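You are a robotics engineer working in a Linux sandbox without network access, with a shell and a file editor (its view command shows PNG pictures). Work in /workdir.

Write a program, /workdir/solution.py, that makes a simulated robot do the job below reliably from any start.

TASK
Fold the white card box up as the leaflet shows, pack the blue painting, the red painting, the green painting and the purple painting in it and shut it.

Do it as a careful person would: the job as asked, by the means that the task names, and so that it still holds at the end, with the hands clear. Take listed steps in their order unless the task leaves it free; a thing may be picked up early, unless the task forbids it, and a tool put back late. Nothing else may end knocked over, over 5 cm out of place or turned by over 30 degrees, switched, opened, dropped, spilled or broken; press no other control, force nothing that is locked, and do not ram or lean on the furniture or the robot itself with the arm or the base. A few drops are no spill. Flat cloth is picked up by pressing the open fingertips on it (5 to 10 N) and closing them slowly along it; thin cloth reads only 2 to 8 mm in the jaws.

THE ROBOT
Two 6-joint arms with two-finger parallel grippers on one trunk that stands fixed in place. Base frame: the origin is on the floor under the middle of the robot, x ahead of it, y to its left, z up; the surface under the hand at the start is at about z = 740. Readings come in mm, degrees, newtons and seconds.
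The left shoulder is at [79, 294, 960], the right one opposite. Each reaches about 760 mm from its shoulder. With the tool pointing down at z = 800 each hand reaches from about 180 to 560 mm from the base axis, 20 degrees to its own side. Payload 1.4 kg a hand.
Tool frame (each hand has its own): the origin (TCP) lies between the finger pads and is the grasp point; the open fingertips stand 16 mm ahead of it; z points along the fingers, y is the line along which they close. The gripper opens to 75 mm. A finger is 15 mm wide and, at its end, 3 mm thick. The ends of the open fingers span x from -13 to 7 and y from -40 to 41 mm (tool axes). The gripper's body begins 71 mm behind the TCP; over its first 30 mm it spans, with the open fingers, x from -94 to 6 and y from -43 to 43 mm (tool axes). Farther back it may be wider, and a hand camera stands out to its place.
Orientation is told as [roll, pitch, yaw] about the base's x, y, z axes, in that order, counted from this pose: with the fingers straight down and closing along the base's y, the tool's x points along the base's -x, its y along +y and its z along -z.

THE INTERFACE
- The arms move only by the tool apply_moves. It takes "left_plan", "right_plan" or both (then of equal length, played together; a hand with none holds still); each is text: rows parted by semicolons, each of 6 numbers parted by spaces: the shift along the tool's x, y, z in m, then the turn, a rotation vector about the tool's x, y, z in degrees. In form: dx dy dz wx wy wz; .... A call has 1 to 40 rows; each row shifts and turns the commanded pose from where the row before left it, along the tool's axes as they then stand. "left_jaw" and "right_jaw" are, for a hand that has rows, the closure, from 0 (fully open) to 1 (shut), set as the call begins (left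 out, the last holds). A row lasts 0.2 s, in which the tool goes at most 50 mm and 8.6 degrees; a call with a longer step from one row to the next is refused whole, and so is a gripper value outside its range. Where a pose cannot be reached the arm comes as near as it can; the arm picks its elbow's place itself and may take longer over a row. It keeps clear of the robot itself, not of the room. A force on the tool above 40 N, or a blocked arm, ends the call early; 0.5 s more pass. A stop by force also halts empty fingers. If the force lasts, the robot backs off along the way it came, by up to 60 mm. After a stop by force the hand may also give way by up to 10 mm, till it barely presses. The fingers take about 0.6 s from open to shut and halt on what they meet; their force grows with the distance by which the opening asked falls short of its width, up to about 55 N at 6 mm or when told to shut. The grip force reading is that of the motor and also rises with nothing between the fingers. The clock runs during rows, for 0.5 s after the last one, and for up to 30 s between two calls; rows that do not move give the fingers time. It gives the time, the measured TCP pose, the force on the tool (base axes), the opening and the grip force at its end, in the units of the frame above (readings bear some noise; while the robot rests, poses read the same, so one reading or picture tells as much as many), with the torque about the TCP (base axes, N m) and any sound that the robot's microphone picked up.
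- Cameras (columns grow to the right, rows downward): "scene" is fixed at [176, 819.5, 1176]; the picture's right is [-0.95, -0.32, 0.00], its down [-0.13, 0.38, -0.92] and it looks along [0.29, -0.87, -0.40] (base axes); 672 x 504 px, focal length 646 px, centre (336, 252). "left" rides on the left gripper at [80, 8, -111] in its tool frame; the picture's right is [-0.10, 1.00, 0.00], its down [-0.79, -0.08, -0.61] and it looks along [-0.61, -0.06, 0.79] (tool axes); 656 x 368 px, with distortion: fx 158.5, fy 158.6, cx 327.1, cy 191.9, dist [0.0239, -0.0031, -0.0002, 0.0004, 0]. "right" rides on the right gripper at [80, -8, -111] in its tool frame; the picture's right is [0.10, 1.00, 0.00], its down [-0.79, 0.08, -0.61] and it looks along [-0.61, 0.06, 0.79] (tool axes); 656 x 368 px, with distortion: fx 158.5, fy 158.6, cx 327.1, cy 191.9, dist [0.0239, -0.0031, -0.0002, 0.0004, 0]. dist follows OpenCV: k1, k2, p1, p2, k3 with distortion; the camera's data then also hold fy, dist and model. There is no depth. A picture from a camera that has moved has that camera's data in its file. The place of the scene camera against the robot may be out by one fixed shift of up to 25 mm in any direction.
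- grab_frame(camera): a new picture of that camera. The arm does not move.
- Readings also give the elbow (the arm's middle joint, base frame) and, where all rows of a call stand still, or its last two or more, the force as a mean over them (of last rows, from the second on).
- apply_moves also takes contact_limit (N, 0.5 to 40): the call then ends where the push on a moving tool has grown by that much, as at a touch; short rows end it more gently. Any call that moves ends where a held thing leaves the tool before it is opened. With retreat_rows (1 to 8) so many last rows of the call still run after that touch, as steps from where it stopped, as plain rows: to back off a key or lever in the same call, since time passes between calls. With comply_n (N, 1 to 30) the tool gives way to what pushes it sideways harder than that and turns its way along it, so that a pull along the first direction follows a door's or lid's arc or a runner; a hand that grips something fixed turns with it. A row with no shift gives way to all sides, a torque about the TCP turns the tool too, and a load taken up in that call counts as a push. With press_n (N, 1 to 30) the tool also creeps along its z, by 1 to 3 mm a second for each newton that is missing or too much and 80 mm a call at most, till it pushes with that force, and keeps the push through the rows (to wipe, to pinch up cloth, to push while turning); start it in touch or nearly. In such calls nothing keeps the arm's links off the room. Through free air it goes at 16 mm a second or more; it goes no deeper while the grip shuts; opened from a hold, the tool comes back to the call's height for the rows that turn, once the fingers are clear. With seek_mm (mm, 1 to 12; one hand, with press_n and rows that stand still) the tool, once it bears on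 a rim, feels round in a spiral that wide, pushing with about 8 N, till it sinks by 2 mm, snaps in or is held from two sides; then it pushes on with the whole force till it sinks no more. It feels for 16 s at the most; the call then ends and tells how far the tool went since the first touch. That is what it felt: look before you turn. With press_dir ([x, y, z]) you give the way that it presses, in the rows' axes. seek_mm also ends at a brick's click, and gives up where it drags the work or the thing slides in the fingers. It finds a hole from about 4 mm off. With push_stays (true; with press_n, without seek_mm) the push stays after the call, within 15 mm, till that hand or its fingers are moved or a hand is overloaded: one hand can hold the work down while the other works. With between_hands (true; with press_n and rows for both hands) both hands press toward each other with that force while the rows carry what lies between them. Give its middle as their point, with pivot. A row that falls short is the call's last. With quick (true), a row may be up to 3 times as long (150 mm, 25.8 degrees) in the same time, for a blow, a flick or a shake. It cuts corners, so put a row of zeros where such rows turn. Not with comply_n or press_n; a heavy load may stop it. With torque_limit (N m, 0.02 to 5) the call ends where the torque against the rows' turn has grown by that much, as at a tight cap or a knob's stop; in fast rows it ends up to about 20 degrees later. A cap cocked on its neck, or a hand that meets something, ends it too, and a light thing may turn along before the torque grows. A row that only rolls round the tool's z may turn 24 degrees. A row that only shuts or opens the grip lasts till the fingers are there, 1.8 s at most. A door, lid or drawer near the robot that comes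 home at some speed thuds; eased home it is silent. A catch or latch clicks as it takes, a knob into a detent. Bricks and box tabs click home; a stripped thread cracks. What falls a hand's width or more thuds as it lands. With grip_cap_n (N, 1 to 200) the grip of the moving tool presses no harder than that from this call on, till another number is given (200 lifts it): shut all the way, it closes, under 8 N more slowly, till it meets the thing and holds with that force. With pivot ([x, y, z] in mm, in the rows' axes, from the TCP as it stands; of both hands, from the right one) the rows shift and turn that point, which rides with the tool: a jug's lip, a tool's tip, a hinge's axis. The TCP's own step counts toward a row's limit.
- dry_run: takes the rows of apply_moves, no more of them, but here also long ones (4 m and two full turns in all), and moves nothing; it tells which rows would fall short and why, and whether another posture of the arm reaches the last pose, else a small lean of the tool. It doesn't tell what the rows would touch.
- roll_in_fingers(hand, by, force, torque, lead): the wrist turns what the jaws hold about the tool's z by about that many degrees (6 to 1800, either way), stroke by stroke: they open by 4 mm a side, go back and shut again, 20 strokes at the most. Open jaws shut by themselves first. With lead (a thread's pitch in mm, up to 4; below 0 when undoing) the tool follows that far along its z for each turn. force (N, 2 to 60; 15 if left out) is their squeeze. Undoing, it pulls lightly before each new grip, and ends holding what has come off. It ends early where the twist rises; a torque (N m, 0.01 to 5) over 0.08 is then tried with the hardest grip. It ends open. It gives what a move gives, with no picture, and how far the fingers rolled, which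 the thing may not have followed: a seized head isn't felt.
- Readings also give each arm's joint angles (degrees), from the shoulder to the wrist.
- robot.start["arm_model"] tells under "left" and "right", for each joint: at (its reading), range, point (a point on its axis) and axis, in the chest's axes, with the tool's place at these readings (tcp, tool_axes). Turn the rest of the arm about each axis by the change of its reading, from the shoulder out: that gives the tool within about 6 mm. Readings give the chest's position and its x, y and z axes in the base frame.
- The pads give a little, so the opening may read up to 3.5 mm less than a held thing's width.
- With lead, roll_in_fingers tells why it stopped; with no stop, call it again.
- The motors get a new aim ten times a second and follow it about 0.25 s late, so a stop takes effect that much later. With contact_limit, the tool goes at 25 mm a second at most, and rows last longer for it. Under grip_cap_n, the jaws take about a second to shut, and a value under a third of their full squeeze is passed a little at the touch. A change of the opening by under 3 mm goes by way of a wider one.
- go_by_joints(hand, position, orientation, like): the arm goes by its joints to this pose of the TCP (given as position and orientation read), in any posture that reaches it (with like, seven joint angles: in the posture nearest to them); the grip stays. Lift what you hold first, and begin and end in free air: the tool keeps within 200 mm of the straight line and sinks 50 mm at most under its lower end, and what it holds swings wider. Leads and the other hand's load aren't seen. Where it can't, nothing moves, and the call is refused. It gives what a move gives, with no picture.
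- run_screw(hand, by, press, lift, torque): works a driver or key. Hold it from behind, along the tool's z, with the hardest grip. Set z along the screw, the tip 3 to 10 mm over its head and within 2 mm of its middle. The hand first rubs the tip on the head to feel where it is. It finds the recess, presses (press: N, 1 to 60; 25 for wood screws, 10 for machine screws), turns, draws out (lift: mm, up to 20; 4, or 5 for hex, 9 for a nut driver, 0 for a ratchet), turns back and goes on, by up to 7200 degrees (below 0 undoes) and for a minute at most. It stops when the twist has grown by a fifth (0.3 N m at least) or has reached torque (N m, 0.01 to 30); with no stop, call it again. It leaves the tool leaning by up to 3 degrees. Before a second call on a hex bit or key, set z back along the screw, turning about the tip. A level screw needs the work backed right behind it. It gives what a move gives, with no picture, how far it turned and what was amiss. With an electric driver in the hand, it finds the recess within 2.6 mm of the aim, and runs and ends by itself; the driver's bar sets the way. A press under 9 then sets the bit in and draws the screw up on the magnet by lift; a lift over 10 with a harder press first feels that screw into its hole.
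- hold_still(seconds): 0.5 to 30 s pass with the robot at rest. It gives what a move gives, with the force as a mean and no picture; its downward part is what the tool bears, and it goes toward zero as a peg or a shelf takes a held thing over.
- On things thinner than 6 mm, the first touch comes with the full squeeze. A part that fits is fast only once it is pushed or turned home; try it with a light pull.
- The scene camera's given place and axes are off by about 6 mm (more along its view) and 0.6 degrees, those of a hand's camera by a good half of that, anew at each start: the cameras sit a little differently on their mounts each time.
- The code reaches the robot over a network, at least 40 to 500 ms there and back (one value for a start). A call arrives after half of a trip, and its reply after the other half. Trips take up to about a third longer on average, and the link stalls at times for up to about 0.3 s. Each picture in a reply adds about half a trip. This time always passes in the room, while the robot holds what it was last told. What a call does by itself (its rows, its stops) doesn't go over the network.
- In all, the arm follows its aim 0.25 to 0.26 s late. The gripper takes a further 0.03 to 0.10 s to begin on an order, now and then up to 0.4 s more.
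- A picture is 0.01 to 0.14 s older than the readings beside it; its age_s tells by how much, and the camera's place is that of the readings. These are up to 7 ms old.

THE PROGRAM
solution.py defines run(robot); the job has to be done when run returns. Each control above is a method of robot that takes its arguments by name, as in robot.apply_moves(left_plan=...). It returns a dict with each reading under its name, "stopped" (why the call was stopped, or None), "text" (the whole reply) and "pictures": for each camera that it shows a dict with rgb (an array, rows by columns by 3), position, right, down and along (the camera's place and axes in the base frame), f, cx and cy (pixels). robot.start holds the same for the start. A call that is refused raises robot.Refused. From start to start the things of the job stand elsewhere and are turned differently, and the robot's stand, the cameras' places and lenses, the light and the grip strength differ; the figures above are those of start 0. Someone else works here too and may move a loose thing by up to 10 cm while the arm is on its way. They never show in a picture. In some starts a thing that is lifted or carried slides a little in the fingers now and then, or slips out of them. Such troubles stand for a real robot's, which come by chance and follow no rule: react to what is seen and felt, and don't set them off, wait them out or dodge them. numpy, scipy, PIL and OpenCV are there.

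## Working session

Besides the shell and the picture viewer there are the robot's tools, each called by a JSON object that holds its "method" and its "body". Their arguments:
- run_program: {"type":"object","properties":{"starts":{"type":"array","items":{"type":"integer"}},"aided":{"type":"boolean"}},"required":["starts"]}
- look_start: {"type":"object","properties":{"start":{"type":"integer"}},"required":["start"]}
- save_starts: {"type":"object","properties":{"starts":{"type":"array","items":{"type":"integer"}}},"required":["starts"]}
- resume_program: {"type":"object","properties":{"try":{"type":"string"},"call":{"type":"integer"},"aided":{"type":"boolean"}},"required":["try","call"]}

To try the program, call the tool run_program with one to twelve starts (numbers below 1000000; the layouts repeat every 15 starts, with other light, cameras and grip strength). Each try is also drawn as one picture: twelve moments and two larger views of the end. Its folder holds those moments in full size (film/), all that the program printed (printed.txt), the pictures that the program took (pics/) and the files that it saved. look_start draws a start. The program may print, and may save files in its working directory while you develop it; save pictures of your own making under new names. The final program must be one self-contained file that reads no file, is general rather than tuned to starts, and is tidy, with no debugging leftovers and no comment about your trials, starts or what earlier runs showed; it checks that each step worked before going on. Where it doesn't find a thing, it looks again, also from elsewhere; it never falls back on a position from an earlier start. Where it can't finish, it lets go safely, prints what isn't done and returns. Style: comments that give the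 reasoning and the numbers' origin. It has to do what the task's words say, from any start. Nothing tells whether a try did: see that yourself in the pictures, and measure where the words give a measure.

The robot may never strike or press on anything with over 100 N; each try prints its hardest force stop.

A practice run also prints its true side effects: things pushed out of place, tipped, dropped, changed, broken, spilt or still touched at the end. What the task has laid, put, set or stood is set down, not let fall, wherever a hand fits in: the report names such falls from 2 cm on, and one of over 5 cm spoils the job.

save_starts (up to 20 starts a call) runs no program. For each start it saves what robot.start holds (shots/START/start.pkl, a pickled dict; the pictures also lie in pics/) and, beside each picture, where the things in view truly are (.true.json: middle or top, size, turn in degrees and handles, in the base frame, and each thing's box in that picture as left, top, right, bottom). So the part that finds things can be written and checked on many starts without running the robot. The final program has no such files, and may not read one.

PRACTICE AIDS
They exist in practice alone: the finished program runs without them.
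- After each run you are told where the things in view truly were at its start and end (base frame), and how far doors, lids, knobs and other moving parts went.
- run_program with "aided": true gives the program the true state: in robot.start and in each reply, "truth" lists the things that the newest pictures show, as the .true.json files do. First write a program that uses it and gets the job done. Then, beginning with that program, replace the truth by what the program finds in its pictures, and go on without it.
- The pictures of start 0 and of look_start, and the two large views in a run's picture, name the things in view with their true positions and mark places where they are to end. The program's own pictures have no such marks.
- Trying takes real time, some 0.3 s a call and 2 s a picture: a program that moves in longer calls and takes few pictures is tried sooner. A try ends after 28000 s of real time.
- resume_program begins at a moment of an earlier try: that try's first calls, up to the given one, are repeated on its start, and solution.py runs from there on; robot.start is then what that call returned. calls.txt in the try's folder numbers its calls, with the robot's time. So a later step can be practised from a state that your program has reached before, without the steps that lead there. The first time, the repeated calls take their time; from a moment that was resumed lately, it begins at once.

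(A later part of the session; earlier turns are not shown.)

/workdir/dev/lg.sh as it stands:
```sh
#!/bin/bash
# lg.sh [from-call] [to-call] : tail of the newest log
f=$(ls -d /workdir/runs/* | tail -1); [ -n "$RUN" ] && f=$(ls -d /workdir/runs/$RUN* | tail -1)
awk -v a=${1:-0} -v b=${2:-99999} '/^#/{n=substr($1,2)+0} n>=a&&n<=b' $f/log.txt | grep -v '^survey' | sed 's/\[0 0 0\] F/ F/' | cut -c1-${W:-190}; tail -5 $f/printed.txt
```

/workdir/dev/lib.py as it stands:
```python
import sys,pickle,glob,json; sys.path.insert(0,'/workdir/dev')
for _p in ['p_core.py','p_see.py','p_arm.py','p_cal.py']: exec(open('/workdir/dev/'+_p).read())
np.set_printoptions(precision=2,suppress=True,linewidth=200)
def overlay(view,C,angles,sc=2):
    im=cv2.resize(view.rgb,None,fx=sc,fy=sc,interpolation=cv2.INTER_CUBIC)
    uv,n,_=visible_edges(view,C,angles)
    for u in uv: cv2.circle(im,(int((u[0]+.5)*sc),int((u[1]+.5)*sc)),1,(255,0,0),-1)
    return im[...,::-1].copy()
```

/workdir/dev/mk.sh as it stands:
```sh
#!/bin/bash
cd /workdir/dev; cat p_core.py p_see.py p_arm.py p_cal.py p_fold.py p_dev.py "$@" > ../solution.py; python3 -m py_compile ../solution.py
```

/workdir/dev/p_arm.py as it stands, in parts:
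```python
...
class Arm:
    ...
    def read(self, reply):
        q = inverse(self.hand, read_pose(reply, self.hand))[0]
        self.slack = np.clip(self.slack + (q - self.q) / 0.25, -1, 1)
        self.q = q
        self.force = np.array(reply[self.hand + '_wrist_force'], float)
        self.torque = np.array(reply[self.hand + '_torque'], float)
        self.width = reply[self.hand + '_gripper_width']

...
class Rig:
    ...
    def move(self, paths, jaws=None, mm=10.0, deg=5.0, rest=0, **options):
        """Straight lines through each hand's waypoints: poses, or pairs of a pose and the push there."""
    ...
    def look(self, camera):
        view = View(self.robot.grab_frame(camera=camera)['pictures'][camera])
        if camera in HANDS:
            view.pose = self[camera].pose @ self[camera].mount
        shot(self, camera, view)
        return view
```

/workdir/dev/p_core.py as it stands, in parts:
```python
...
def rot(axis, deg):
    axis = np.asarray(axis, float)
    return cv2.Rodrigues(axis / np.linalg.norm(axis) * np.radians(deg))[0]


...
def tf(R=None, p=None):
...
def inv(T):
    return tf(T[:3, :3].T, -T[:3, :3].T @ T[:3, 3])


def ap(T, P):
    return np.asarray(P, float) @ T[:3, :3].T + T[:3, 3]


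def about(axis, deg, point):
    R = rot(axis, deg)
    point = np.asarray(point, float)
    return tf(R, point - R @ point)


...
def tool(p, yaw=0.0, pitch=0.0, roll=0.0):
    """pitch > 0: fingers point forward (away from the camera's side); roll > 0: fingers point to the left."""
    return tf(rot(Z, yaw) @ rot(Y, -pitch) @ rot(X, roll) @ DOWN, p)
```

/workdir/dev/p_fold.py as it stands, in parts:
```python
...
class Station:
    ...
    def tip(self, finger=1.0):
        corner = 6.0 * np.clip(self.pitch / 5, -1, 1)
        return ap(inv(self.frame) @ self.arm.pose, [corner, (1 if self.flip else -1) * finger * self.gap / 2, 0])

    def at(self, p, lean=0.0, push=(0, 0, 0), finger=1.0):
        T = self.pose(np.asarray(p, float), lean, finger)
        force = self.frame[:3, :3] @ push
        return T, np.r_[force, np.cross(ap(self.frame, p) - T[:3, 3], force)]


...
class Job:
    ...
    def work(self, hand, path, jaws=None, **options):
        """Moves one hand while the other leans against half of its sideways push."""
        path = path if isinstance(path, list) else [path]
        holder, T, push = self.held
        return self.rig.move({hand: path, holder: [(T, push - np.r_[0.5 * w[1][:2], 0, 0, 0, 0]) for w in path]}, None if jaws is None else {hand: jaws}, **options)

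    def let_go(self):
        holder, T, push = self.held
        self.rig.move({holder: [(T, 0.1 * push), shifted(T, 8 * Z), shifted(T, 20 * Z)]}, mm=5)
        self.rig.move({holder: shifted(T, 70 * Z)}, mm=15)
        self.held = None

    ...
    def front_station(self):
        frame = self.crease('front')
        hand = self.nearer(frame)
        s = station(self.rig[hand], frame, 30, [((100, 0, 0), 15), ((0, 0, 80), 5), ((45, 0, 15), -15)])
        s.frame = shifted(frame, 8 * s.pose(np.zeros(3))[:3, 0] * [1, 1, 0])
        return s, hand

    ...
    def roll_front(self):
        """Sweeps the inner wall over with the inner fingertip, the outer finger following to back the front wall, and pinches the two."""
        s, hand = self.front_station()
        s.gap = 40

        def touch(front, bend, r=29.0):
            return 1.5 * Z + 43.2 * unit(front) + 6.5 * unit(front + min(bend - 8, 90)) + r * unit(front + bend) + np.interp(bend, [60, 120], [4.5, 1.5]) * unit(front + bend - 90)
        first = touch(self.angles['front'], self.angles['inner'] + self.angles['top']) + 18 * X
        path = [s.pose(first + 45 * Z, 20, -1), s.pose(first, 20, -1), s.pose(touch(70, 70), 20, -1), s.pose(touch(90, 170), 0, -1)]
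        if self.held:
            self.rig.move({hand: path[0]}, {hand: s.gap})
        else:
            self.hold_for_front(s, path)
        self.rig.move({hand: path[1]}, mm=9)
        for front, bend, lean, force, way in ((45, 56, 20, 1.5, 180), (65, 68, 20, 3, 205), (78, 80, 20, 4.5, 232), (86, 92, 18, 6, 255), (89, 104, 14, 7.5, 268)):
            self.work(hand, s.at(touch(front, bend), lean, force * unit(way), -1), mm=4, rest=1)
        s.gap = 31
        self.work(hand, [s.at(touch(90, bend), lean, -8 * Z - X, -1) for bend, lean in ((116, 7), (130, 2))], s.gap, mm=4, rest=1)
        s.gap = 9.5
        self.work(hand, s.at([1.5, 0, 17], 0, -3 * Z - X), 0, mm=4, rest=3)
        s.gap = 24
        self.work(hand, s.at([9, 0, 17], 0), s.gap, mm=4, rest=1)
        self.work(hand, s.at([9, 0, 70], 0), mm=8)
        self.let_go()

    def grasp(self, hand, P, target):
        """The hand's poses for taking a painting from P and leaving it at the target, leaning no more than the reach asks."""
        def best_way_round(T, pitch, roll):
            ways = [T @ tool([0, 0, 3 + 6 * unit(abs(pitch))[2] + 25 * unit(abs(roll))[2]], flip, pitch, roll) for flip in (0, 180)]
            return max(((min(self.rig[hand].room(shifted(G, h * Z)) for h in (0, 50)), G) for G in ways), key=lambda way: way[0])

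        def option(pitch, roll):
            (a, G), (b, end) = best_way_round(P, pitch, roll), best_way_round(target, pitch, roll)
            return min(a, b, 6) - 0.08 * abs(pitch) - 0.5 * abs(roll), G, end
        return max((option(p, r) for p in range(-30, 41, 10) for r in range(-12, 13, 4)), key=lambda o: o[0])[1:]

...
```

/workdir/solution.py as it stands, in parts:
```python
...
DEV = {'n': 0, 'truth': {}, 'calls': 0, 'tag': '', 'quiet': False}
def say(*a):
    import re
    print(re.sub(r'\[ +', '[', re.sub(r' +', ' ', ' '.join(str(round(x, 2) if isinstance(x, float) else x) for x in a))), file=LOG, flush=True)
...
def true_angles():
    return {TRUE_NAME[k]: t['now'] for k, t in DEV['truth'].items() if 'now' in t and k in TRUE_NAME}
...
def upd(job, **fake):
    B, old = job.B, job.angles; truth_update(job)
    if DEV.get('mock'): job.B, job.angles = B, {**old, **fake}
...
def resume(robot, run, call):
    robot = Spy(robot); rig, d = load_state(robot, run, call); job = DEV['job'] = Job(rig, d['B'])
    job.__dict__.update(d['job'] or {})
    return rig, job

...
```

```bash
cd /workdir
python3 - <<'E'
s=open('/workdir/dev/p_fold.py').read()
a=s.index('        s.gap = 31\n'); b=s.index('    def grasp(self')
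s=s[:a]+'''        self.pinch_front(s, hand)

    def pinch_front(self, s, hand):
        s.gap = 36
        self.work(hand, [s.at([1.5, 0, z], lean, -press * Z - X) for z, lean, press in ((30, 5, 8), (18, 0, 8), (5, 0, 5))], s.gap, mm=4, rest=1)
        s.gap = 9.5
        self.work(hand, s.at([1.5, 0, 6], 0, -X), 0, mm=4, rest=3)
        s.gap = 24
        self.work(hand, s.at([9, 0, 10], 0), s.gap, mm=4, rest=1)
        self.work(hand, s.at([9, 0, 70], 0), mm=8)
        self.let_go()

'''+s[b:]
open('/workdir/dev/p_fold.py','w').write(s)
E
cat > dev/e25.py <<'E'

def run(robot):
    rig,job=resume(robot,35,282); DEV['tag']='pinch'
    job.pinch_front(*job.front_station()); upd(job)
E
dev/mk.sh e25.py; python3 dev/mock.py
```

```text
14 lines
pinch          hands  19 table  20 trunk 113 joints  33 reach  59
```

{"method": "resume_program", "body": {"try": "035_start13", "call": 282, "aided": true}}

```text
start 13: the program ran to its end; ended at 590 s after 7 calls; force stops 0; side effects: none; picture: runs/036_start13/film.png
truly, at the start (base frame, mm): white card box middle [405.0, -11.0, 741.0], turned -105.0 degrees; blue painting middle [413.0, 195.0, 748.0], turned -118.0 degrees; white card box inside top [407.0, -11.0, 743.0], turned -105.0 degrees; red painting middle [397.0, -276.0, 748.0], turned 41.0 degrees; green painting middle [638.0, 208.0, 748.0], turned 61.0 degrees; purple painting middle [588.0, -276.0, 748.0], turned 140.0 degrees; white card box left front ear middle [345.0, 122.0, 741.0], turned to -0.0 degrees (shut 90.0, open 0.0); white card box wall top middle [294.0, 19.0, 741.0], turned to -0.0 degrees (shut 90.0, open 0.0); white card box inner wall middle [270.0, 25.0, 741.0], turned to 0.0 degrees (shut 90.0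, open 0.0); white card box front wall middle [318.0, 12.0, 741.0], turned to -0.0 degrees (shut 90.0, open 0.0); white card box left side middle [435.0, 98.0, 741.0], turned to 0.0 degrees (shut 90.0, open 0.0); white card box right front ear middle [287.0, -96.0, 741.0], turned to -0.0 degrees (shut 90.0, open 0.0); white card box right side middle [376.0, -120.0, 741.0], turned to 0.0 degrees (shut 90.0, open 0.0); white card box left back ear middle [522.0, 75.0, 741.0], turned to 0.0 degrees (shut 90.0, open 0.0); white card box right back ear middle [463.0, -143.0, 741.0], turned to 0.0 degrees (shut 90.0, open 0.0); white card box back wall middle [493.0, -34.0, 741.0], turned to -0.0 degrees (shut 90.0, open 0.0)
truly, at the end (base frame, mm): white card box middle [386.0, -51.0, 741.0], turned 4.0 degrees; blue painting middle [332.0, 406.0, 748.0], turned 179.0 degrees; white card box inside top [386.0, -49.0, 743.0], turned 4.0 degrees; red painting middle [327.0, -411.0, 748.0], turned -1.0 degrees; green painting middle [444.0, 405.0, 748.0], turned 179.0 degrees; purple painting middle [434.0, -412.0, 748.0], turned 179.0 degrees; white card box inner wall middle [391.0, -132.0, 796.0], turned to 32.4 degrees (shut 90.0, open 0.0); white card box wall top middle [392.0, -147.0, 778.0], turned to 51.2 degrees (shut 90.0, open 0.0); white card box front wall middle [391.0, -134.0, 758.0], turned to 49.8 degrees (shut 90.0, open 0.0); white card box left back ear middle [309.0, 19.0, 766.0], turned to 68.6 degrees (shut 90.0, open 0.0); white card box left front ear middle [323.0, -123.0, 767.0], turned to 85.7 degrees (shut 90.0, open 0.0); white card box right front ear middle [458.0, -114.0, 767.0], turned to 85.7 degrees (shut 90.0, open 0.0); white card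 box back wall middle [380.0, 40.0, 742.0], turned to 0.4 degrees (shut 90.0, open 0.0); white card box left side middle [291.0, -57.0, 763.0], turned to 81.6 degrees (shut 90.0, open 0.0); white card box right back ear middle [452.0, 21.0, 766.0], turned to 85.0 degrees (shut 90.0, open 0.0); white card box right side middle [480.0, -45.0, 763.0], turned to 81.5 degrees (shut 90.0, open 0.0)
truly, parts that move: white card box left front ear turns from 90 (shut) to 0 (open) degrees: -0 at the start, -0 to 104.4 on the way, 85.7 at the end; white card box wall top turns from 90 (shut) to 0 (open) degrees: -0 at the start, -0.7 to 92.8 on the way, 51.2 at the end; white card box inner wall turns from 90 (shut) to 0 (open) degrees: 0 at the start, -0.4 to 66.6 on the way, 32.4 at the end; white card box front wall turns from 90 (shut) to 0 (open) degrees: -0 at the start, -0.1 to 89.4 on the way, 49.8 at the end; white card box left side turns from 90 (shut) to 0 (open) degrees: 0 at the start, 0 to 91.9 on the way, 81.6 at the end; white card box right front ear turns from 90 (shut) to 0 (open) degrees: -0 at the start, -0 to 103.7 on the way, 85.7 at the end; white card box right side turns from 90 (shut) to 0 (open) degrees: 0 at the start, 0 to 91.9 on the way, 81.5 at the end; white card box left back ear turns from 90 (shut) to 0 (open) degrees: 0 at the start, 0 to 68.6 on the way, 68.6 at the end
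```

```bash
cd /workdir; dev/lg.sh 270 | cut -c1-170 | head -40
```

```text
#283 pinch r[-11 -53 34] e[-2 -1 28] F[0 -4 17] w36 earL=99.4 top=85.3 inner=31.3 front=88.4 sideL=91.9 earR=99.3 sideR=91.9 heelL=68.6 heelR=85.0 wingL?=1.0 wingR?=1.2 b
#284 pinch r[-11 -62 30] e[-3 3 24] F[1 -2 10] w14 earL=89.5 top=92.2 inner=66.6 front=89.4 sideL=89.4 earR=89.5 sideR=89.4
#285 pinch r[-7 -60 26] e[1 6 16] F[0 1 3] w24 top=88.3 inner=55.3 front=87.4
#286 pinch r[-12 -68 69] e[-4 -2 -1] F[-1 0 0] w24 earL=85.7 top=51.3 inner=32.4 front=49.8 sideL=81.6 earR=85.7
#287 pinch l[-39 50 23] e[2 -1 -2] F[0 -1 -1] w0 
#288 pinch l[-39 50 74] e[1 -1 -2] F[-1 0 0] w0 sideR=81.5
#289 look scene 
```

```bash
cd /workdir; python3 - <<'E'
s=open('/workdir/dev/p_fold.py').read()
a=s.index('        s.gap = 36\n'); b=s.index('        s.gap = 24\n        self.work(hand, s.at([9, 0, 10]')
s=s[:a]+'''        s.gap = 32
        self.work(hand, [s.at([1.5, 0, z], lean, -8 * Z - X) for z, lean in ((31, 6), (25, 0))], s.gap, mm=4, rest=1)
        s.gap = 15
        self.work(hand, s.at([1.5, 0, 22], 0, -8 * Z - X), 0, mm=4, rest=3)
        s.gap = 29
        self.work(hand, [s.at([1.5, 0, z], 0, -press * Z - X) for z, press in ((20, 7), (5, 5))], s.gap, mm=4, rest=1)
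        s.gap = 9.5
        self.work(hand, s.at([1.5, 0, 6], 0, -X), 0, mm=4, rest=3)
'''+s[b:]
open('/workdir/dev/p_fold.py','w').write(s)
E
dev/mk.sh e25.py; python3 dev/mock.py
```

```text
18 lines
pinch          hands  24 table  20 trunk 113 joints  33 reach  59
```

{"method": "resume_program", "body": {"try": "035_start13", "call": 282, "aided": true}}

```text
start 13: the program ran to its end; ended at 592 s after 9 calls; force stops 0; side effects: none; picture: runs/037_start13/film.png
truly, at the start (base frame, mm): white card box middle [405.0, -11.0, 741.0], turned -105.0 degrees; blue painting middle [413.0, 195.0, 748.0], turned -118.0 degrees; white card box inside top [407.0, -11.0, 743.0], turned -105.0 degrees; red painting middle [397.0, -276.0, 748.0], turned 41.0 degrees; green painting middle [638.0, 208.0, 748.0], turned 61.0 degrees; purple painting middle [588.0, -276.0, 748.0], turned 140.0 degrees; white card box left front ear middle [345.0, 122.0, 741.0], turned to -0.0 degrees (shut 90.0, open 0.0); white card box wall top middle [294.0, 19.0, 741.0], turned to -0.0 degrees (shut 90.0, open 0.0); white card box inner wall middle [270.0, 25.0, 741.0], turned to 0.0 degrees (shut 90.0, open 0.0); white card box front wall middle [318.0, 12.0, 741.0], turned to -0.0 degrees (shut 90.0, open 0.0); white card box left side middle [435.0, 98.0, 741.0], turned to 0.0 degrees (shut 90.0, open 0.0); white card box right front ear middle [287.0, -96.0, 741.0], turned to -0.0 degrees (shut 90.0, open 0.0); white card box right side middle [376.0, -120.0, 741.0], turned to 0.0 degrees (shut 90.0, open 0.0); white card box left back ear middle [522.0, 75.0, 741.0], turned to 0.0 degrees (shut 90.0, open 0.0); white card box right back ear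 middle [463.0, -143.0, 741.0], turned to 0.0 degrees (shut 90.0, open 0.0); white card box back wall middle [493.0, -34.0, 741.0], turned to -0.0 degrees (shut 90.0, open 0.0)
truly, at the end (base frame, mm): white card box middle [386.0, -51.0, 741.0], turned 4.0 degrees; blue painting middle [332.0, 406.0, 748.0], turned 179.0 degrees; white card box inside top [386.0, -49.0, 743.0], turned 4.0 degrees; red painting middle [327.0, -411.0, 748.0], turned -1.0 degrees; green painting middle [444.0, 405.0, 748.0], turned 179.0 degrees; purple painting middle [434.0, -412.0, 748.0], turned 179.0 degrees; white card box inner wall middle [391.0, -124.0, 787.0], turned to 61.7 degrees (shut 90.0, open 0.0); white card box wall top middle [392.0, -146.0, 779.0], turned to 52.1 degrees (shut 90.0, open 0.0); white card box front wall middle [391.0, -133.0, 758.0], turned to 51.4 degrees (shut 90.0, open 0.0); white card box left back ear middle [310.0, 19.0, 766.0], turned to 68.6 degrees (shut 90.0, open 0.0); white card box left front ear middle [323.0, -123.0, 766.0], turned to 85.4 degrees (shut 90.0, open 0.0); white card box back wall middle [380.0, 40.0, 742.0], turned to 0.1 degrees (shut 90.0, open 0.0); white card box left side middle [292.0, -57.0, 763.0], turned to 82.9 degrees (shut 90.0, open 0.0); white card box right back ear middle [451.0, 21.0, 766.0], turned to 85.0 degrees (shut 90.0, open 0.0); white card box right side middle [480.0, -45.0, 763.0], turned to 82.9 degrees (shut 90.0, open 0.0); white card box lid middle [375.0, 125.0, 742.0], turned to -0.1 degrees (shut 90.0, open 0.0)
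truly, parts that move: white card box left front ear turns from 90 (shut) to 0 (open) degrees: -0 at the start, -0 to 102.4 on the way, 85.4 at the end; white card box wall top turns from 90 (shut) to 0 (open) degrees: -0 at the start, -0 to 96.7 on the way, 52.1 at the end; white card box inner wall turns from 90 (shut) to 0 (open) degrees: 0 at the start, 0 to 109.8 on the way, 61.7 at the end; white card box front wall turns from 90 (shut) to 0 (open) degrees: -0 at the start, -0 to 90 on the way, 51.4 at the end; white card box left side turns from 90 (shut) to 0 (open) degrees: 0 at the start, 0 to 91.9 on the way, 82.9 at the end; white card box right front ear turns from 90 (shut) to 0 (open) degrees: -0 at the start, -0 to -0 on the way, -0 at the end; white card box right side turns from 90 (shut) to 0 (open) degrees: 0 at the start, 0 to 91.8 on the way, 82.9 at the end; white card box left back ear turns from 90 (shut) to 0 (open) degrees: 0 at the start, 0 to 68.6 on the way, 68.6 at the end
```

```bash
cd /workdir; dev/lg.sh 270 | cut -c1-170 | head -40
```

```text
#283 pinch r[-11 -54 33] e[-3 0 8] F[-1 -3 12] w33 earL=99.7 top=82.7 inner=35.5 front=88.9 sideL=91.9 earR?=101.4 sideR=91.8 heelL=68.6 heelR=85.0 wingL?=1.0 wingR?=1.2 
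#284 pinch r[-11 -62 32] e[-2 0 10] F[0 -2 11] w14 earL=89.6 top=96.7 inner=59.8 sideL=90.8 sideR=90.8
#285 pinch r[-9 -56 5] e[-2 2 -1] F[-1 -2 5] w29 inner=54.8
#286 pinch r[-10 -64 4] e[-1 1 -2] F[3 1 -1] w8 top=70.4 inner=109.8 front=90.0 sideL=88.1 sideR=88.1
#287 pinch r[-13 -69 9] e[-4 -3 -1] F[0 1 -1] w24 inner=108.6
#288 pinch r[-10 -67 70] e[-1 -1 0] F[0 0 -1] w24 
#289 pinch l[-39 50 24] e[1 0 -2] F[2 -1 -2] w0 earL=85.4 top=52.1 inner=61.7 front=51.4 sideL=82.9 sideR=82.9
#290 pinch l[-39 50 75] e[1 0 -1] F[0 1 -1] w0 
#291 look scene 
```

```bash
cd /workdir
python3 - <<'E'
s=open('/workdir/dev/p_fold.py').read()
a=s.index('        s.gap = 24\n        self.work(hand, s.at([9, 0, 10]'); b=s.index('    def grasp(self')
s=s[:a]+'''        self.seat_front(s, hand)

    def seat_front(self, s, hand):
        s.gap = 13
        wall = s.tip(0)[0]

        def over(z, press, turn=30):
            T, push = s.at([wall - 2.5, 0, z], 0, -press * Z, -1)
            return about(Z, turn, ap(s.frame, [wall - 2.5, 0, z])) @ T, push
        self.work(hand, [s.at([wall, 0, 50], 0, finger=0), s.at([wall, 0, 57], 0, finger=0), over(56, 0), over(48, 1), over(46, 28)], s.gap, mm=16, deg=8, rest=2)
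        self.work(hand, [over(46, 0), over(75, 0)], mm=8)
        self.let_go()

'''+s[b:]
open('/workdir/dev/p_fold.py','w').write(s)
E
cat > dev/e25.py <<'E'

def run(robot):
    rig,job=resume(robot,37,286); DEV['tag']='seat'
    job.seat_front(*job.front_station()); upd(job)
E
dev/mk.sh e25.py; python3 dev/mock.py
```

```text
11 lines
seat           hands   4 table  20 trunk 113 joints  31 reach  57
```

{"method": "resume_program", "body": {"try": "037_start13", "call": 286, "aided": true}}

```text
start 13: the program ran to its end; ended at 598 s after 5 calls; force stops 0; side effects: none; picture: runs/038_start13/film.png
truly, at the start (base frame, mm): white card box middle [405.0, -11.0, 741.0], turned -105.0 degrees; blue painting middle [413.0, 195.0, 748.0], turned -118.0 degrees; white card box inside top [407.0, -11.0, 743.0], turned -105.0 degrees; red painting middle [397.0, -276.0, 748.0], turned 41.0 degrees; green painting middle [638.0, 208.0, 748.0], turned 61.0 degrees; purple painting middle [588.0, -276.0, 748.0], turned 140.0 degrees; white card box left front ear middle [345.0, 122.0, 741.0], turned to -0.0 degrees (shut 90.0, open 0.0); white card box wall top middle [294.0, 19.0, 741.0], turned to -0.0 degrees (shut 90.0, open 0.0); white card box inner wall middle [270.0, 25.0, 741.0], turned to 0.0 degrees (shut 90.0, open 0.0); white card box front wall middle [318.0, 12.0, 741.0], turned to -0.0 degrees (shut 90.0, open 0.0); white card box left side middle [435.0, 98.0, 741.0], turned to 0.0 degrees (shut 90.0, open 0.0); white card box right front ear middle [287.0, -96.0, 741.0], turned to -0.0 degrees (shut 90.0, open 0.0); white card box right side middle [376.0, -120.0, 741.0], turned to 0.0 degrees (shut 90.0, open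 0.0); white card box left back ear middle [522.0, 75.0, 741.0], turned to 0.0 degrees (shut 90.0, open 0.0); white card box right back ear middle [463.0, -143.0, 741.0], turned to 0.0 degrees (shut 90.0, open 0.0); white card box back wall middle [493.0, -34.0, 741.0], turned to -0.0 degrees (shut 90.0, open 0.0)
truly, at the end (base frame, mm): white card box middle [386.0, -51.0, 741.0], turned 4.0 degrees; blue painting middle [332.0, 406.0, 748.0], turned 179.0 degrees; white card box inside top [386.0, -49.0, 743.0], turned 4.0 degrees; red painting middle [327.0, -411.0, 748.0], turned -1.0 degrees; purple painting middle [434.0, -412.0, 748.0], turned 179.0 degrees; white card box inner wall middle [391.0, -124.0, 787.0], turned to 61.9 degrees (shut 90.0, open 0.0); white card box wall top middle [392.0, -146.0, 779.0], turned to 52.1 degrees (shut 90.0, open 0.0); white card box front wall middle [391.0, -133.0, 758.0], turned to 51.5 degrees (shut 90.0, open 0.0); white card box left back ear middle [310.0, 19.0, 765.0], turned to 68.6 degrees (shut 90.0, open 0.0); white card box left front ear middle [323.0, -123.0, 766.0], turned to 85.2 degrees (shut 90.0, open 0.0); white card box back wall middle [380.0, 40.0, 742.0], turned to 0.2 degrees (shut 90.0, open 0.0); white card box left side middle [292.0, -57.0, 763.0], turned to 83.1 degrees (shut 90.0, open 0.0); white card box right back ear middle [451.0, 21.0, 766.0], turned to 85.0 degrees (shut 90.0, open 0.0); white card box right side middle [480.0, -45.0, 763.0], turned to 83.2 degrees (shut 90.0, open 0.0); white card box lid middle [375.0, 125.0, 742.0], turned to -0.3 degrees (shut 90.0, open 0.0); white card box left lid wing middle [272.0, 121.0, 742.0], turned to 1.0 degrees (shut 90.0, open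 0.0)
truly, parts that move: white card box left front ear turns from 90 (shut) to 0 (open) degrees: -0 at the start, -0 to 102.4 on the way, 85.2 at the end; white card box wall top turns from 90 (shut) to 0 (open) degrees: -0 at the start, -0 to 96.7 on the way, 52.1 at the end; white card box inner wall turns from 90 (shut) to 0 (open) degrees: 0 at the start, 0 to 109.8 on the way, 61.9 at the end; white card box front wall turns from 90 (shut) to 0 (open) degrees: -0 at the start, -0 to 90 on the way, 51.5 at the end; white card box left side turns from 90 (shut) to 0 (open) degrees: 0 at the start, 0 to 91.9 on the way, 83.1 at the end; white card box right front ear turns from 90 (shut) to 0 (open) degrees: -0 at the start, -0 to -0 on the way, -0 at the end; white card box right side turns from 90 (shut) to 0 (open) degrees: 0 at the start, 0 to 91.8 on the way, 83.2 at the end; white card box left back ear turns from 90 (shut) to 0 (open) degrees: 0 at the start, 0 to 68.6 on the way, 68.6 at the end
```

```bash
cd /workdir; dev/lg.sh 270 | cut -c1-170 | head -40
```

```text
#287 seat r[-7 -70 47] e[-3 -2 1] F[1 0 30] w14 earL=89.5 top=70.0 inner=108.2 front=89.7 sideL=88.1 earR?=101.4 sideR=88.1 heelL=68.6 heelR=85.0 wingL?=1.0 wingR?=1.2 bo
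#288 seat r[-7 -67 74] e[-2 0 -1] F[0 0 -1] w14 
#289 seat l[-39 51 23] e[1 0 -2] F[1 0 -1] w0 earL=85.2 top=52.1 inner=61.9 front=51.5 sideL=83.1 sideR=83.2
 CLOSE hands 4 body-table 57 trunk 153 seat
#290 seat l[-38 49 74] e[2 -1 -2] F[1 0 0] w0 
#291 look scene 
```

```bash
cd /workdir; cat > /tmp/t2.py <<'E'
import sys,glob,pickle,json; sys.path.insert(0,'/workdir/dev')
from lib import *
acc={}
for f in glob.glob('/workdir/shots/*/pics/*scene.true.json'):
    T=json.load(open(f)); T=T if isinstance(T,list) else T.get('things',T)
    D={t['name'].replace('white card box ',''):t for t in T}
    b=D['white card box']; B=tf(rot(Z,b['yaw']),b['centre'])
    for k,t in D.items():
        if 'now' in t: acc.setdefault(k,[]).append(np.r_[ap(inv(B),t['centre']),t.get('size',[0,0,0])])
for k,v in acc.items(): print(k,len(v),np.mean(v,0).round(2))
print(D['inner wall']); print(b)
for r in (31,32,35,36,37,38):
  for f in sorted(glob.glob('/workdir/runs/%03d_*/st/*.pkl'%r)):
    D=pickle.load(open(f,'rb'))['truth']
    if D['inner wall']['now']+D['wall top']['now']>150: print(r,f[-7:-4],[(k[:5],D[k]['centre'],D[k]['now']) for k in ('front wall','wall top','inner wall')],D['white card box']['centre'],D['white card box']['tilt'])
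E
python3 /tmp/t2.py
```

```text
left front ear 14 [-113.06  -92.7     0.      0.      0.      0.  ]
inner wall 14 [  -0.26 -140.11    0.      0.      0.      0.  ]
wall top 14 [  -0.27 -115.67    0.      0.      0.      0.  ]
front wall 14 [ -0.13 -90.78   0.     0.     0.     0.  ]
right front ear 12 [112.58 -93.06   0.     0.     0.     0.  ]
left side 13 [-113.2    0.1    0.     0.     0.     0. ]
right side 12 [112.99  -0.14   0.     0.     0.     0.  ]
left back ear 9 [-112.96   90.4     0.      0.      0.      0.  ]
back wall 13 [ 0.13 90.66  0.    0.    0.    0.  ]
right back ear 11 [113.24  89.79   0.     0.     0.     0.  ]
right lid wing 5 [103.9  178.63   0.     0.     0.     0.  ]
lid flap 1 [  1.53 257.11   0.     0.     0.     0.  ]
left lid wing 2 [-101.67  179.26    0.      0.      0.      0.  ]
lid 1 [  1.51 176.16   0.     0.     0.     0.  ]
{'name': 'white card box inner wall', 'centre': [328.0, 57.0, 741.0], 'handles': [[315.0, 58.0, 741.0]], 'moves': 'turns', 'axis': [0.09, 1.0, 0.0], 'pivot': [349.0, 55.0, 741.0], 'now': 0.0, 'shut_open': [90.0, 0.0], 'box': [329, 282, 410, 342]}
{'name': 'white card box', 'centre': [468.0, 44.0, 741.0], 'size': [183.0, 138.0, 3.0], 'yaw': -95.0, 'tilt': 0, 'foot_top_z': [740.0, 743.0], 'box': [234, 254, 365, 324]}
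32 293 [('front', [390.0, -119.0, 763.0], 90.4), ('wall ', [390.0, -118.0, 788.0], 20.0), ('inner', [389.0, -107.0, 772.0], 130.1)] [386.0, -51.0, 741.0] 0
32 294 [('front', [390.0, -120.0, 763.0], 90.1), ('wall ', [390.0, -118.0, 787.0], 32.7), ('inner', [389.0, -108.0, 770.0], 125.7)] [386.0, -51.0, 741.0] 0
35 284 [('front', [390.0, -120.0, 763.0], 89.5), ('wall ', [390.0, -117.0, 785.0], 85.9), ('inner', [390.0, -107.0, 765.0], 75.8)] [386.0, -51.0, 742.0] 0
36 284 [('front', [390.0, -120.0, 763.0], 89.4), ('wall ', [390.0, -117.0, 784.0], 92.2), ('inner', [389.0, -106.0, 765.0], 66.6)] [386.0, -51.0, 741.0] 0
37 284 [('front', [390.0, -120.0, 763.0], 89.6), ('wall ', [390.0, -117.0, 784.0], 96.7), ('inner', [389.0, -105.0, 764.0], 59.8)] [386.0, -51.0, 741.0] 0
37 285 [('front', [390.0, -120.0, 763.0], 88.8), ('wall ', [390.0, -117.0, 784.0], 96.6), ('inner', [389.0, -104.0, 765.0], 54.8)] [386.0, -51.0, 741.0] 0
37 286 [('front', [391.0, -120.0, 763.0], 90.0), ('wall ', [390.0, -116.0, 786.0], 70.4), ('inner', [390.0, -113.0, 766.0], 109.8)] [386.0, -51.0, 741.0] 0
37 287 [('front', [390.0, -120.0, 763.0], 89.7), ('wall ', [390.0, -117.0, 786.0], 69.8), ('inner', [390.0, -113.0, 766.0], 108.6)] [386.0, -51.0, 741.0] 0
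37 288 [('front', [390.0, -120.0, 763.0], 89.7), ('wall ', [390.0, -117.0, 786.0], 69.7), ('inner', [390.0, -113.0, 766.0], 108.5)] [386.0, -51.0, 741.0] 0
38 287 [('front', [390.0, -120.0, 763.0], 89.7), ('wall ', [390.0, -117.0, 786.0], 70.0), ('inner', [390.0, -113.0, 766.0], 108.2)] [386.0, -51.0, 741.0] 0
38 288 [('front', [390.0, -120.0, 763.0], 89.7), ('wall ', [390.0, -117.0, 786.0], 69.9), ('inner', [390.0, -113.0, 766.0], 108.1)] [386.0, -51.0, 741.0] 0
```

```bash
cd /workdir; cat > dev/e25.py <<'E'

def run(robot):
    rig,job=resume(robot,37,286); DEV['tag']='seat'
    def tell():
        a=true_angles(); say('   ',[a[k] for k in ('front','top','inner','sideL')],DEV['truth']['white card box']['centre'],DEV['last']['right_finger_force'],rig['right'].width)
    s,hand=job.front_station(); s.gap=9.5
    job.let_go(); tell()
    rig.move({hand:s.at([1.5,0,6],0,3*Z)},mm=4,rest=3); tell()
    rig.move({hand:s.at([1.5,0,6],0)},{hand:0},mm=4,rest=3,grip_cap_n=10); tell()
    rig.move({'left':tool(ap(job.B,[50,75,60]),-86,25)},{'left':75},mm=15,deg=8); rig.look('left'); tell()
    rig.move({hand:s.at([1.5,0,6],0)},{hand:14},mm=4,rest=3,grip_cap_n=200); tell(); rig.look('left')
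    say('click' in rig.heard)
E
dev/mk.sh e25.py; python3 dev/mock.py; grep -c CLOSE /tmp/mock/log.txt
```

```text
21 lines
seat           hands  18 table  21 trunk 116 joints  33 reach  46
0
```

{"method": "resume_program", "body": {"try": "037_start13", "call": 286, "aided": true}}

```text
start 13: the program ran to its end; ended at 598 s after 8 calls; force stops 0; side effects: art box front is still touched; art box inner is still touched; picture: runs/039_start13/film.png
truly, at the start (base frame, mm): white card box middle [405.0, -11.0, 741.0], turned -105.0 degrees; blue painting middle [413.0, 195.0, 748.0], turned -118.0 degrees; white card box inside top [407.0, -11.0, 743.0], turned -105.0 degrees; red painting middle [397.0, -276.0, 748.0], turned 41.0 degrees; green painting middle [638.0, 208.0, 748.0], turned 61.0 degrees; purple painting middle [588.0, -276.0, 748.0], turned 140.0 degrees; white card box left front ear middle [345.0, 122.0, 741.0], turned to -0.0 degrees (shut 90.0, open 0.0); white card box wall top middle [294.0, 19.0, 741.0], turned to -0.0 degrees (shut 90.0, open 0.0); white card box inner wall middle [270.0, 25.0, 741.0], turned to 0.0 degrees (shut 90.0, open 0.0); white card box front wall middle [318.0, 12.0, 741.0], turned to -0.0 degrees (shut 90.0, open 0.0); white card box left side middle [435.0, 98.0, 741.0], turned to 0.0 degrees (shut 90.0, open 0.0); white card box right front ear middle [287.0, -96.0, 741.0], turned to -0.0 degrees (shut 90.0, open 0.0); white card box right side middle [376.0, -120.0, 741.0], turned to 0.0 degrees (shut 90.0, open 0.0); white card box left back ear middle [522.0, 75.0, 741.0], turned to 0.0 degrees (shut 90.0, open 0.0); white card box right back ear middle [463.0, -143.0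, 741.0], turned to 0.0 degrees (shut 90.0, open 0.0); white card box back wall middle [493.0, -34.0, 741.0], turned to -0.0 degrees (shut 90.0, open 0.0)
truly, at the end (base frame, mm): white card box middle [387.0, -55.0, 741.0], turned 4.0 degrees; blue painting middle [332.0, 406.0, 748.0], turned 179.0 degrees; white card box inside top [387.0, -53.0, 743.0], turned 4.0 degrees; red painting middle [327.0, -411.0, 748.0], turned -1.0 degrees; green painting middle [444.0, 405.0, 748.0], turned 179.0 degrees; purple painting middle [434.0, -412.0, 748.0], turned 179.0 degrees; white card box inner wall middle [391.0, -115.0, 766.0], turned to 99.6 degrees (shut 90.0, open 0.0); white card box front wall middle [391.0, -124.0, 763.0], turned to 89.1 degrees (shut 90.0, open 0.0); white card box wall top middle [391.0, -121.0, 786.0], turned to 72.8 degrees (shut 90.0, open 0.0); white card box right back ear middle [450.0, 17.0, 764.0], turned to 84.9 degrees (shut 90.0, open 0.0); white card box left front ear middle [326.0, -125.0, 764.0], turned to 89.6 degrees (shut 90.0, open 0.0); white card box right front ear middle [456.0, -116.0, 764.0], turned to 89.6 degrees (shut 90.0, open 0.0); white card box back wall middle [381.0, 36.0, 741.0], turned to -0.0 degrees (shut 90.0, open 0.0); white card box left side middle [295.0, -61.0, 763.0], turned to 88.0 degrees (shut 90.0, open 0.0); white card box right side middle [479.0, -49.0, 763.0], turned to 88.0 degrees (shut 90.0, open 0.0); white card box lid middle [375.0, 121.0, 742.0], turned to 0.0 degrees (shut 90.0, open 0.0)
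truly, parts that move: white card box left front ear turns from 90 (shut) to 0 (open) degrees: -0 at the start, -0 to 102.4 on the way, 89.6 at the end; white card box wall top turns from 90 (shut) to 0 (open) degrees: -0 at the start, -0 to 96.7 on the way, 72.8 at the end; white card box inner wall turns from 90 (shut) to 0 (open) degrees: 0 at the start, 0 to 109.8 on the way, 99.6 at the end; white card box front wall turns from 90 (shut) to 0 (open) degrees: -0 at the start, -0 to 90 on the way, 89.1 at the end; white card box left side turns from 90 (shut) to 0 (open) degrees: 0 at the start, 0 to 91.9 on the way, 88 at the end; white card box right front ear turns from 90 (shut) to 0 (open) degrees: -0 at the start, -0 to 89.6 on the way, 89.6 at the end; white card box right side turns from 90 (shut) to 0 (open) degrees: 0 at the start, 0 to 91.8 on the way, 88 at the end; white card box left back ear turns from 90 (shut) to 0 (open) degrees: 0 at the start, 0 to 68.6 on the way, 68.6 at the end
```

```bash
cd /workdir; dev/lg.sh 270 | cut -c1-170 | head -40; python3 - <<'E'
import cv2,glob,numpy as np
f=sorted(glob.glob('/workdir/runs/039*/pics/*left.png')); print(f)
cv2.imwrite('/tmp/a.png',np.vstack([cv2.resize(cv2.imread(x)[60:260,180:480],None,fx=3,fy=3,interpolation=cv2.INTER_CUBIC) for x in f[-2:]]))
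E
```

```text
#287 seat l[-37 48 25] e[3 -2 0] F[1 -1 -2] w0 earL=89.6 top=70.6 inner=109.6 front=90.0 sideL=88.2 earR?=101.4 sideR=88.2 heelL=68.6 heelR=85.0 wingL?=1.0 wingR?=1.2 box
#288 seat l[-39 50 75] e[2 0 -1] F[0 -1 -1] w0 
 [89.9, 70.7, 109.6, 88.2] [386.0, -51.0, 742.0] 45.4 8.4
#289 seat r[-11 -67 10] e[-3 -2 4] F[1 0 -1] w8 box(384 -53 747 y4 t0)
 [89.9, 70.7, 109.5, 88.2] [384.0, -53.0, 747.0] 45.0 8.4
#290 seat r[-8 -67 8] e[0 -1 2] F[0 1 1] w9 box(387 -52 746 y4 t0)
 [89.9, 70.7, 109.4, 88.2] [387.0, -52.0, 746.0] 14.2 9.0
#291 seat l[51 77 58] e[1 2 -2] F[1 -2 0] w75 
#292 look left earR=89.6
 [89.9, 70.7, 109.4, 88.2] [387.0, -52.0, 745.0] 14.2 9.0
#293 seat r[-8 -67 7] e[0 -1 1] F[1 0 3] w14 top=72.8 inner=99.6 front=89.1 box(387 -55 741 y4 t0)
 [89.1, 72.8, 99.6, 88.0] [387.0, -55.0, 741.0] 3.8 14.5
#294 look left 
False
['/workdir/runs/039_start13/pics/345_left.png', '/workdir/runs/039_start13/pics/347_left.png']
```

View /tmp/a.png

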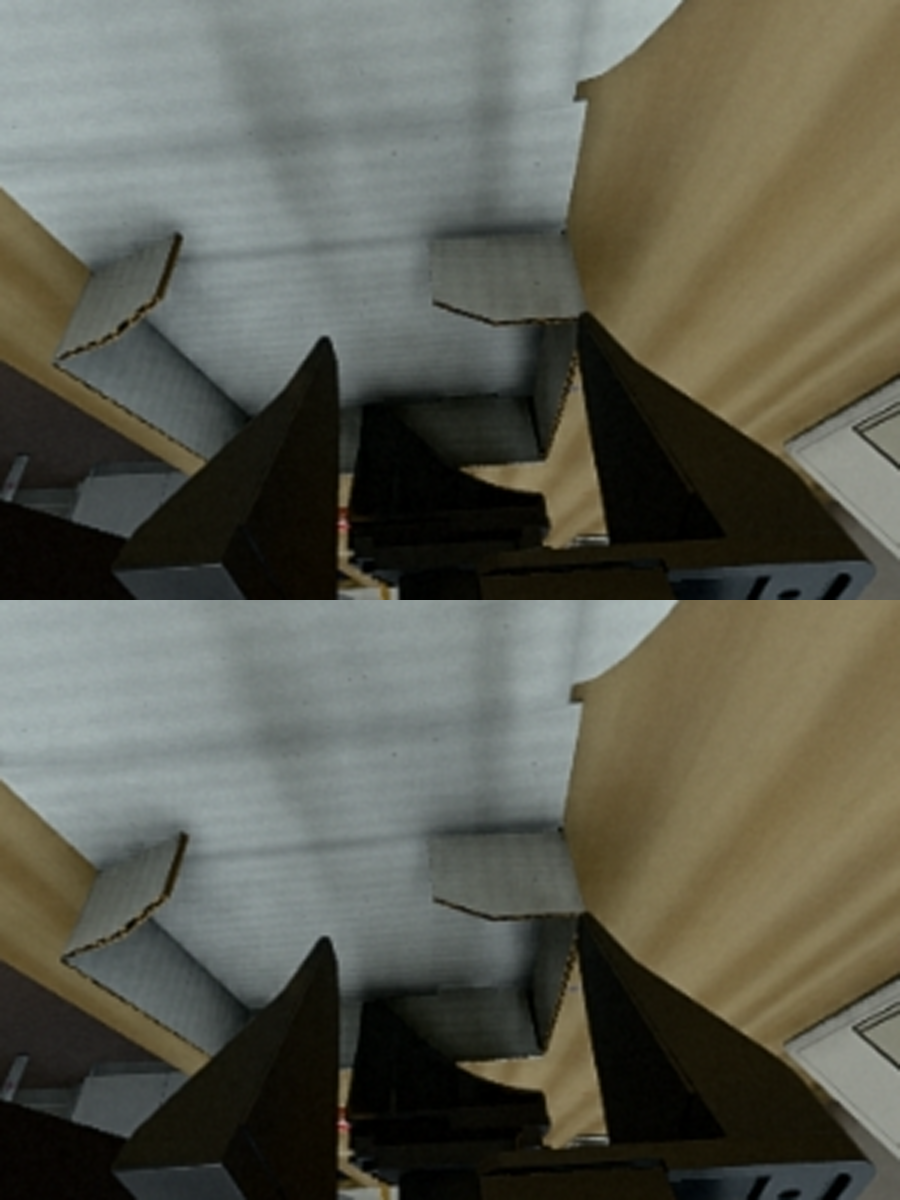

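```bash
cd /workdir; cat > dev/e25.py <<'E'

def run(robot):
    rig,job=resume(robot,37,286); DEV['tag']='seat'; DEV['quiet']=True
    def tell(w):
        a=true_angles(); say(w,[a[k] for k in ('front','top','inner','sideL')],round(a['front']+a['top']+a['inner'],1),DEV['last']['right_finger_force'],rig['right'].width)
    s,hand=job.front_station(); s.gap=9.5
    for w in (7.6,8.2,8.6,9.0,9.4,9.8,10.4,8.8,0):
        job.work(hand,s.at([1.5,0,6],0,-X),w,mm=4,rest=5); tell(w)
    job.work(hand,s.at([1.5,0,6],0,-X),20,mm=4,rest=5); tell(20)
    job.let_go(); tell(20)
E
dev/mk.sh e25.py
```

```text
(no output)
```

{"method": "resume_program", "body": {"try": "037_start13", "call": 286, "aided": true}}

```text
start 13: the program crashed; ended at 598 s after 8 calls; force stops 0; side effects: art box is still touched; art box front is still touched; art box inner is still touched; picture: runs/040_start13/film.png
truly, at the start (base frame, mm): white card box middle [405.0, -11.0, 741.0], turned -105.0 degrees; blue painting middle [413.0, 195.0, 748.0], turned -118.0 degrees; white card box inside top [407.0, -11.0, 743.0], turned -105.0 degrees; red painting middle [397.0, -276.0, 748.0], turned 41.0 degrees; green painting middle [638.0, 208.0, 748.0], turned 61.0 degrees; purple painting middle [588.0, -276.0, 748.0], turned 140.0 degrees; white card box left front ear middle [345.0, 122.0, 741.0], turned to -0.0 degrees (shut 90.0, open 0.0); white card box wall top middle [294.0, 19.0, 741.0], turned to -0.0 degrees (shut 90.0, open 0.0); white card box inner wall middle [270.0, 25.0, 741.0], turned to 0.0 degrees (shut 90.0, open 0.0); white card box front wall middle [318.0, 12.0, 741.0], turned to -0.0 degrees (shut 90.0, open 0.0); white card box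 left side middle [435.0, 98.0, 741.0], turned to 0.0 degrees (shut 90.0, open 0.0); white card box right front ear middle [287.0, -96.0, 741.0], turned to -0.0 degrees (shut 90.0, open 0.0); white card box right side middle [376.0, -120.0, 741.0], turned to 0.0 degrees (shut 90.0, open 0.0); white card box left back ear middle [522.0, 75.0, 741.0], turned to 0.0 degrees (shut 90.0, open 0.0); white card box right back ear middle [463.0, -143.0, 741.0], turned to 0.0 degrees (shut 90.0, open 0.0); white card box back wall middle [493.0, -34.0, 741.0], turned to -0.0 degrees (shut 90.0, open 0.0)
truly, at the end (base frame, mm): white card box middle [386.0, -51.0, 742.0], turned 4.0 degrees; blue painting middle [332.0, 406.0, 748.0], turned 179.0 degrees; white card box inside top [386.0, -49.0, 743.0], turned 4.0 degrees; red painting middle [327.0, -411.0, 748.0], turned -1.0 degrees; green painting middle [444.0, 405.0, 748.0], turned 179.0 degrees; purple painting middle [434.0, -412.0, 748.0], turned 179.0 degrees; white card box front wall middle [390.0, -120.0, 763.0], turned to 89.7 degrees (shut 90.0, open 0.0); white card box inner wall middle [390.0, -113.0, 765.0], turned to 104.3 degrees (shut 90.0, open 0.0); white card box wall top middle [390.0, -117.0, 785.0], turned to 75.3 degrees (shut 90.0, open 0.0); white card box left back ear middle [312.0, 19.0, 764.0], turned to 68.6 degrees (shut 90.0, open 0.0); white card box left front ear middle [325.0, -121.0, 764.0], turned to 89.6 degrees (shut 90.0, open 0.0); white card box back wall middle [380.0, 40.0, 742.0], turned to 0.1 degrees (shut 90.0, open 0.0); white card box left side middle [294.0, -57.0, 763.0], turned to 88.4 degrees (shut 90.0, open 0.0); white card box right back ear middle [449.0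, 21.0, 764.0], turned to 85.0 degrees (shut 90.0, open 0.0); white card box right side middle [478.0, -45.0, 763.0], turned to 88.4 degrees (shut 90.0, open 0.0); white card box lid middle [375.0, 125.0, 742.0], turned to -0.1 degrees (shut 90.0, open 0.0)
truly, parts that move: white card box left front ear turns from 90 (shut) to 0 (open) degrees: -0 at the start, -0 to 102.4 on the way, 89.6 at the end; white card box wall top turns from 90 (shut) to 0 (open) degrees: -0 at the start, -0 to 96.7 on the way, 75.3 at the end; white card box inner wall turns from 90 (shut) to 0 (open) degrees: 0 at the start, 0 to 109.8 on the way, 104.3 at the end; white card box front wall turns from 90 (shut) to 0 (open) degrees: -0 at the start, -0 to 90 on the way, 89.7 at the end; white card box left side turns from 90 (shut) to 0 (open) degrees: 0 at the start, 0 to 91.9 on the way, 88.4 at the end; white card box right front ear turns from 90 (shut) to 0 (open) degrees: -0 at the start, -0 to -0 on the way, -0 at the end; white card box right side turns from 90 (shut) to 0 (open) degrees: 0 at the start, 0 to 91.8 on the way, 88.4 at the end; white card box left back ear turns from 90 (shut) to 0 (open) degrees: 0 at the start, 0 to 68.6 on the way, 68.6 at the end
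Traceback (most recent call last):
  File "solution.py", line 1204, in run
    job.work(hand,s.at([1.5,0,6],0,-X),w,mm=4,rest=5); tell(w)
    ~~~~~~~~^^^^^^^^^^^^^^^^^^^^^^^^^^^^^^^^^^^^^^^^^
  File "solution.py", line 870, in work
    return self.rig.move({hand: path, holder: [(T, push - np.r_[0.5 * w[1][:2], 0, 0, 0, 0]) for w in path]}, None if jaws is None else {hand: jaws}, **options)
           ~~~~~~~~~~~~~^^^^^^^^^^^^^^^^^^^^^^^^^^^^^^^^^^^^^^^^^^^^^^^^^^^^^^^^^^^^^^^^^^^^^^^^^^^^^^^^^^^^^^^^^^^^^^^^^^^^^^^^^^^^^^^^^^^^^^^^^^^^^^^^^^^^^^^^
  File "solution.py", line 601, in move
    self.play({h: plan + plan[-1:] * rest for h, plan in plans.items()}, jaws, **options)
    ~~~~~~~~~^^^^^^^^^^^^^^^^^^^^^^^^^^^^^^^^^^^^^^^^^^^^^^^^^^^^^^^^^^^^^^^^^^^^^^^^^^^^
  File "solution.py", line 1177, in play
    return _play(self, plans, jaws, **o)
  File "solution.py", line 580, in play
    raise Stopped(reply['stopped'] or 'a place is out of reach')
<run_path>.Stopped: stopped in row 3 (right hand): the held thing left the tool; the commanded pose is now the measured one
```

```bash
cd /workdir; dev/lg.sh | cut -c1-170 | head -40
```

```text
7.6 [89.9, 70.4, 109.7, 88.2] 270.0 9.1 9.0
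8.2 [89.9, 70.4, 109.6, 88.2] 269.9 8.7 9.0
8.6 [89.9, 70.7, 109.4, 88.2] 270.0 22.3 8.7
9.0 [89.9, 70.7, 109.4, 88.2] 270.0 22.4 8.7
9.4 [89.8, 73.1, 107.1, 88.3] 270.0 25.5 8.7
9.8 [89.7, 73.9, 105.1, 88.3] 268.7 2.3 9.9
10.4 [89.7, 74.0, 105.1, 88.3] 268.8 2.9 9.9
 TEXT #294 ['stopped in row 3 (right hand): the held thing left the tool; the commanded pose is now the measured one']
  File "solution.py", line 1177, in play
    return _play(self, plans, jaws, **o)
  File "solution.py", line 580, in play
    raise Stopped(reply['stopped'] or 'a place is out of reach')
<run_path>.Stopped: stopped in row 3 (right hand): the held thing left the tool; the commanded pose is now the measured one
```

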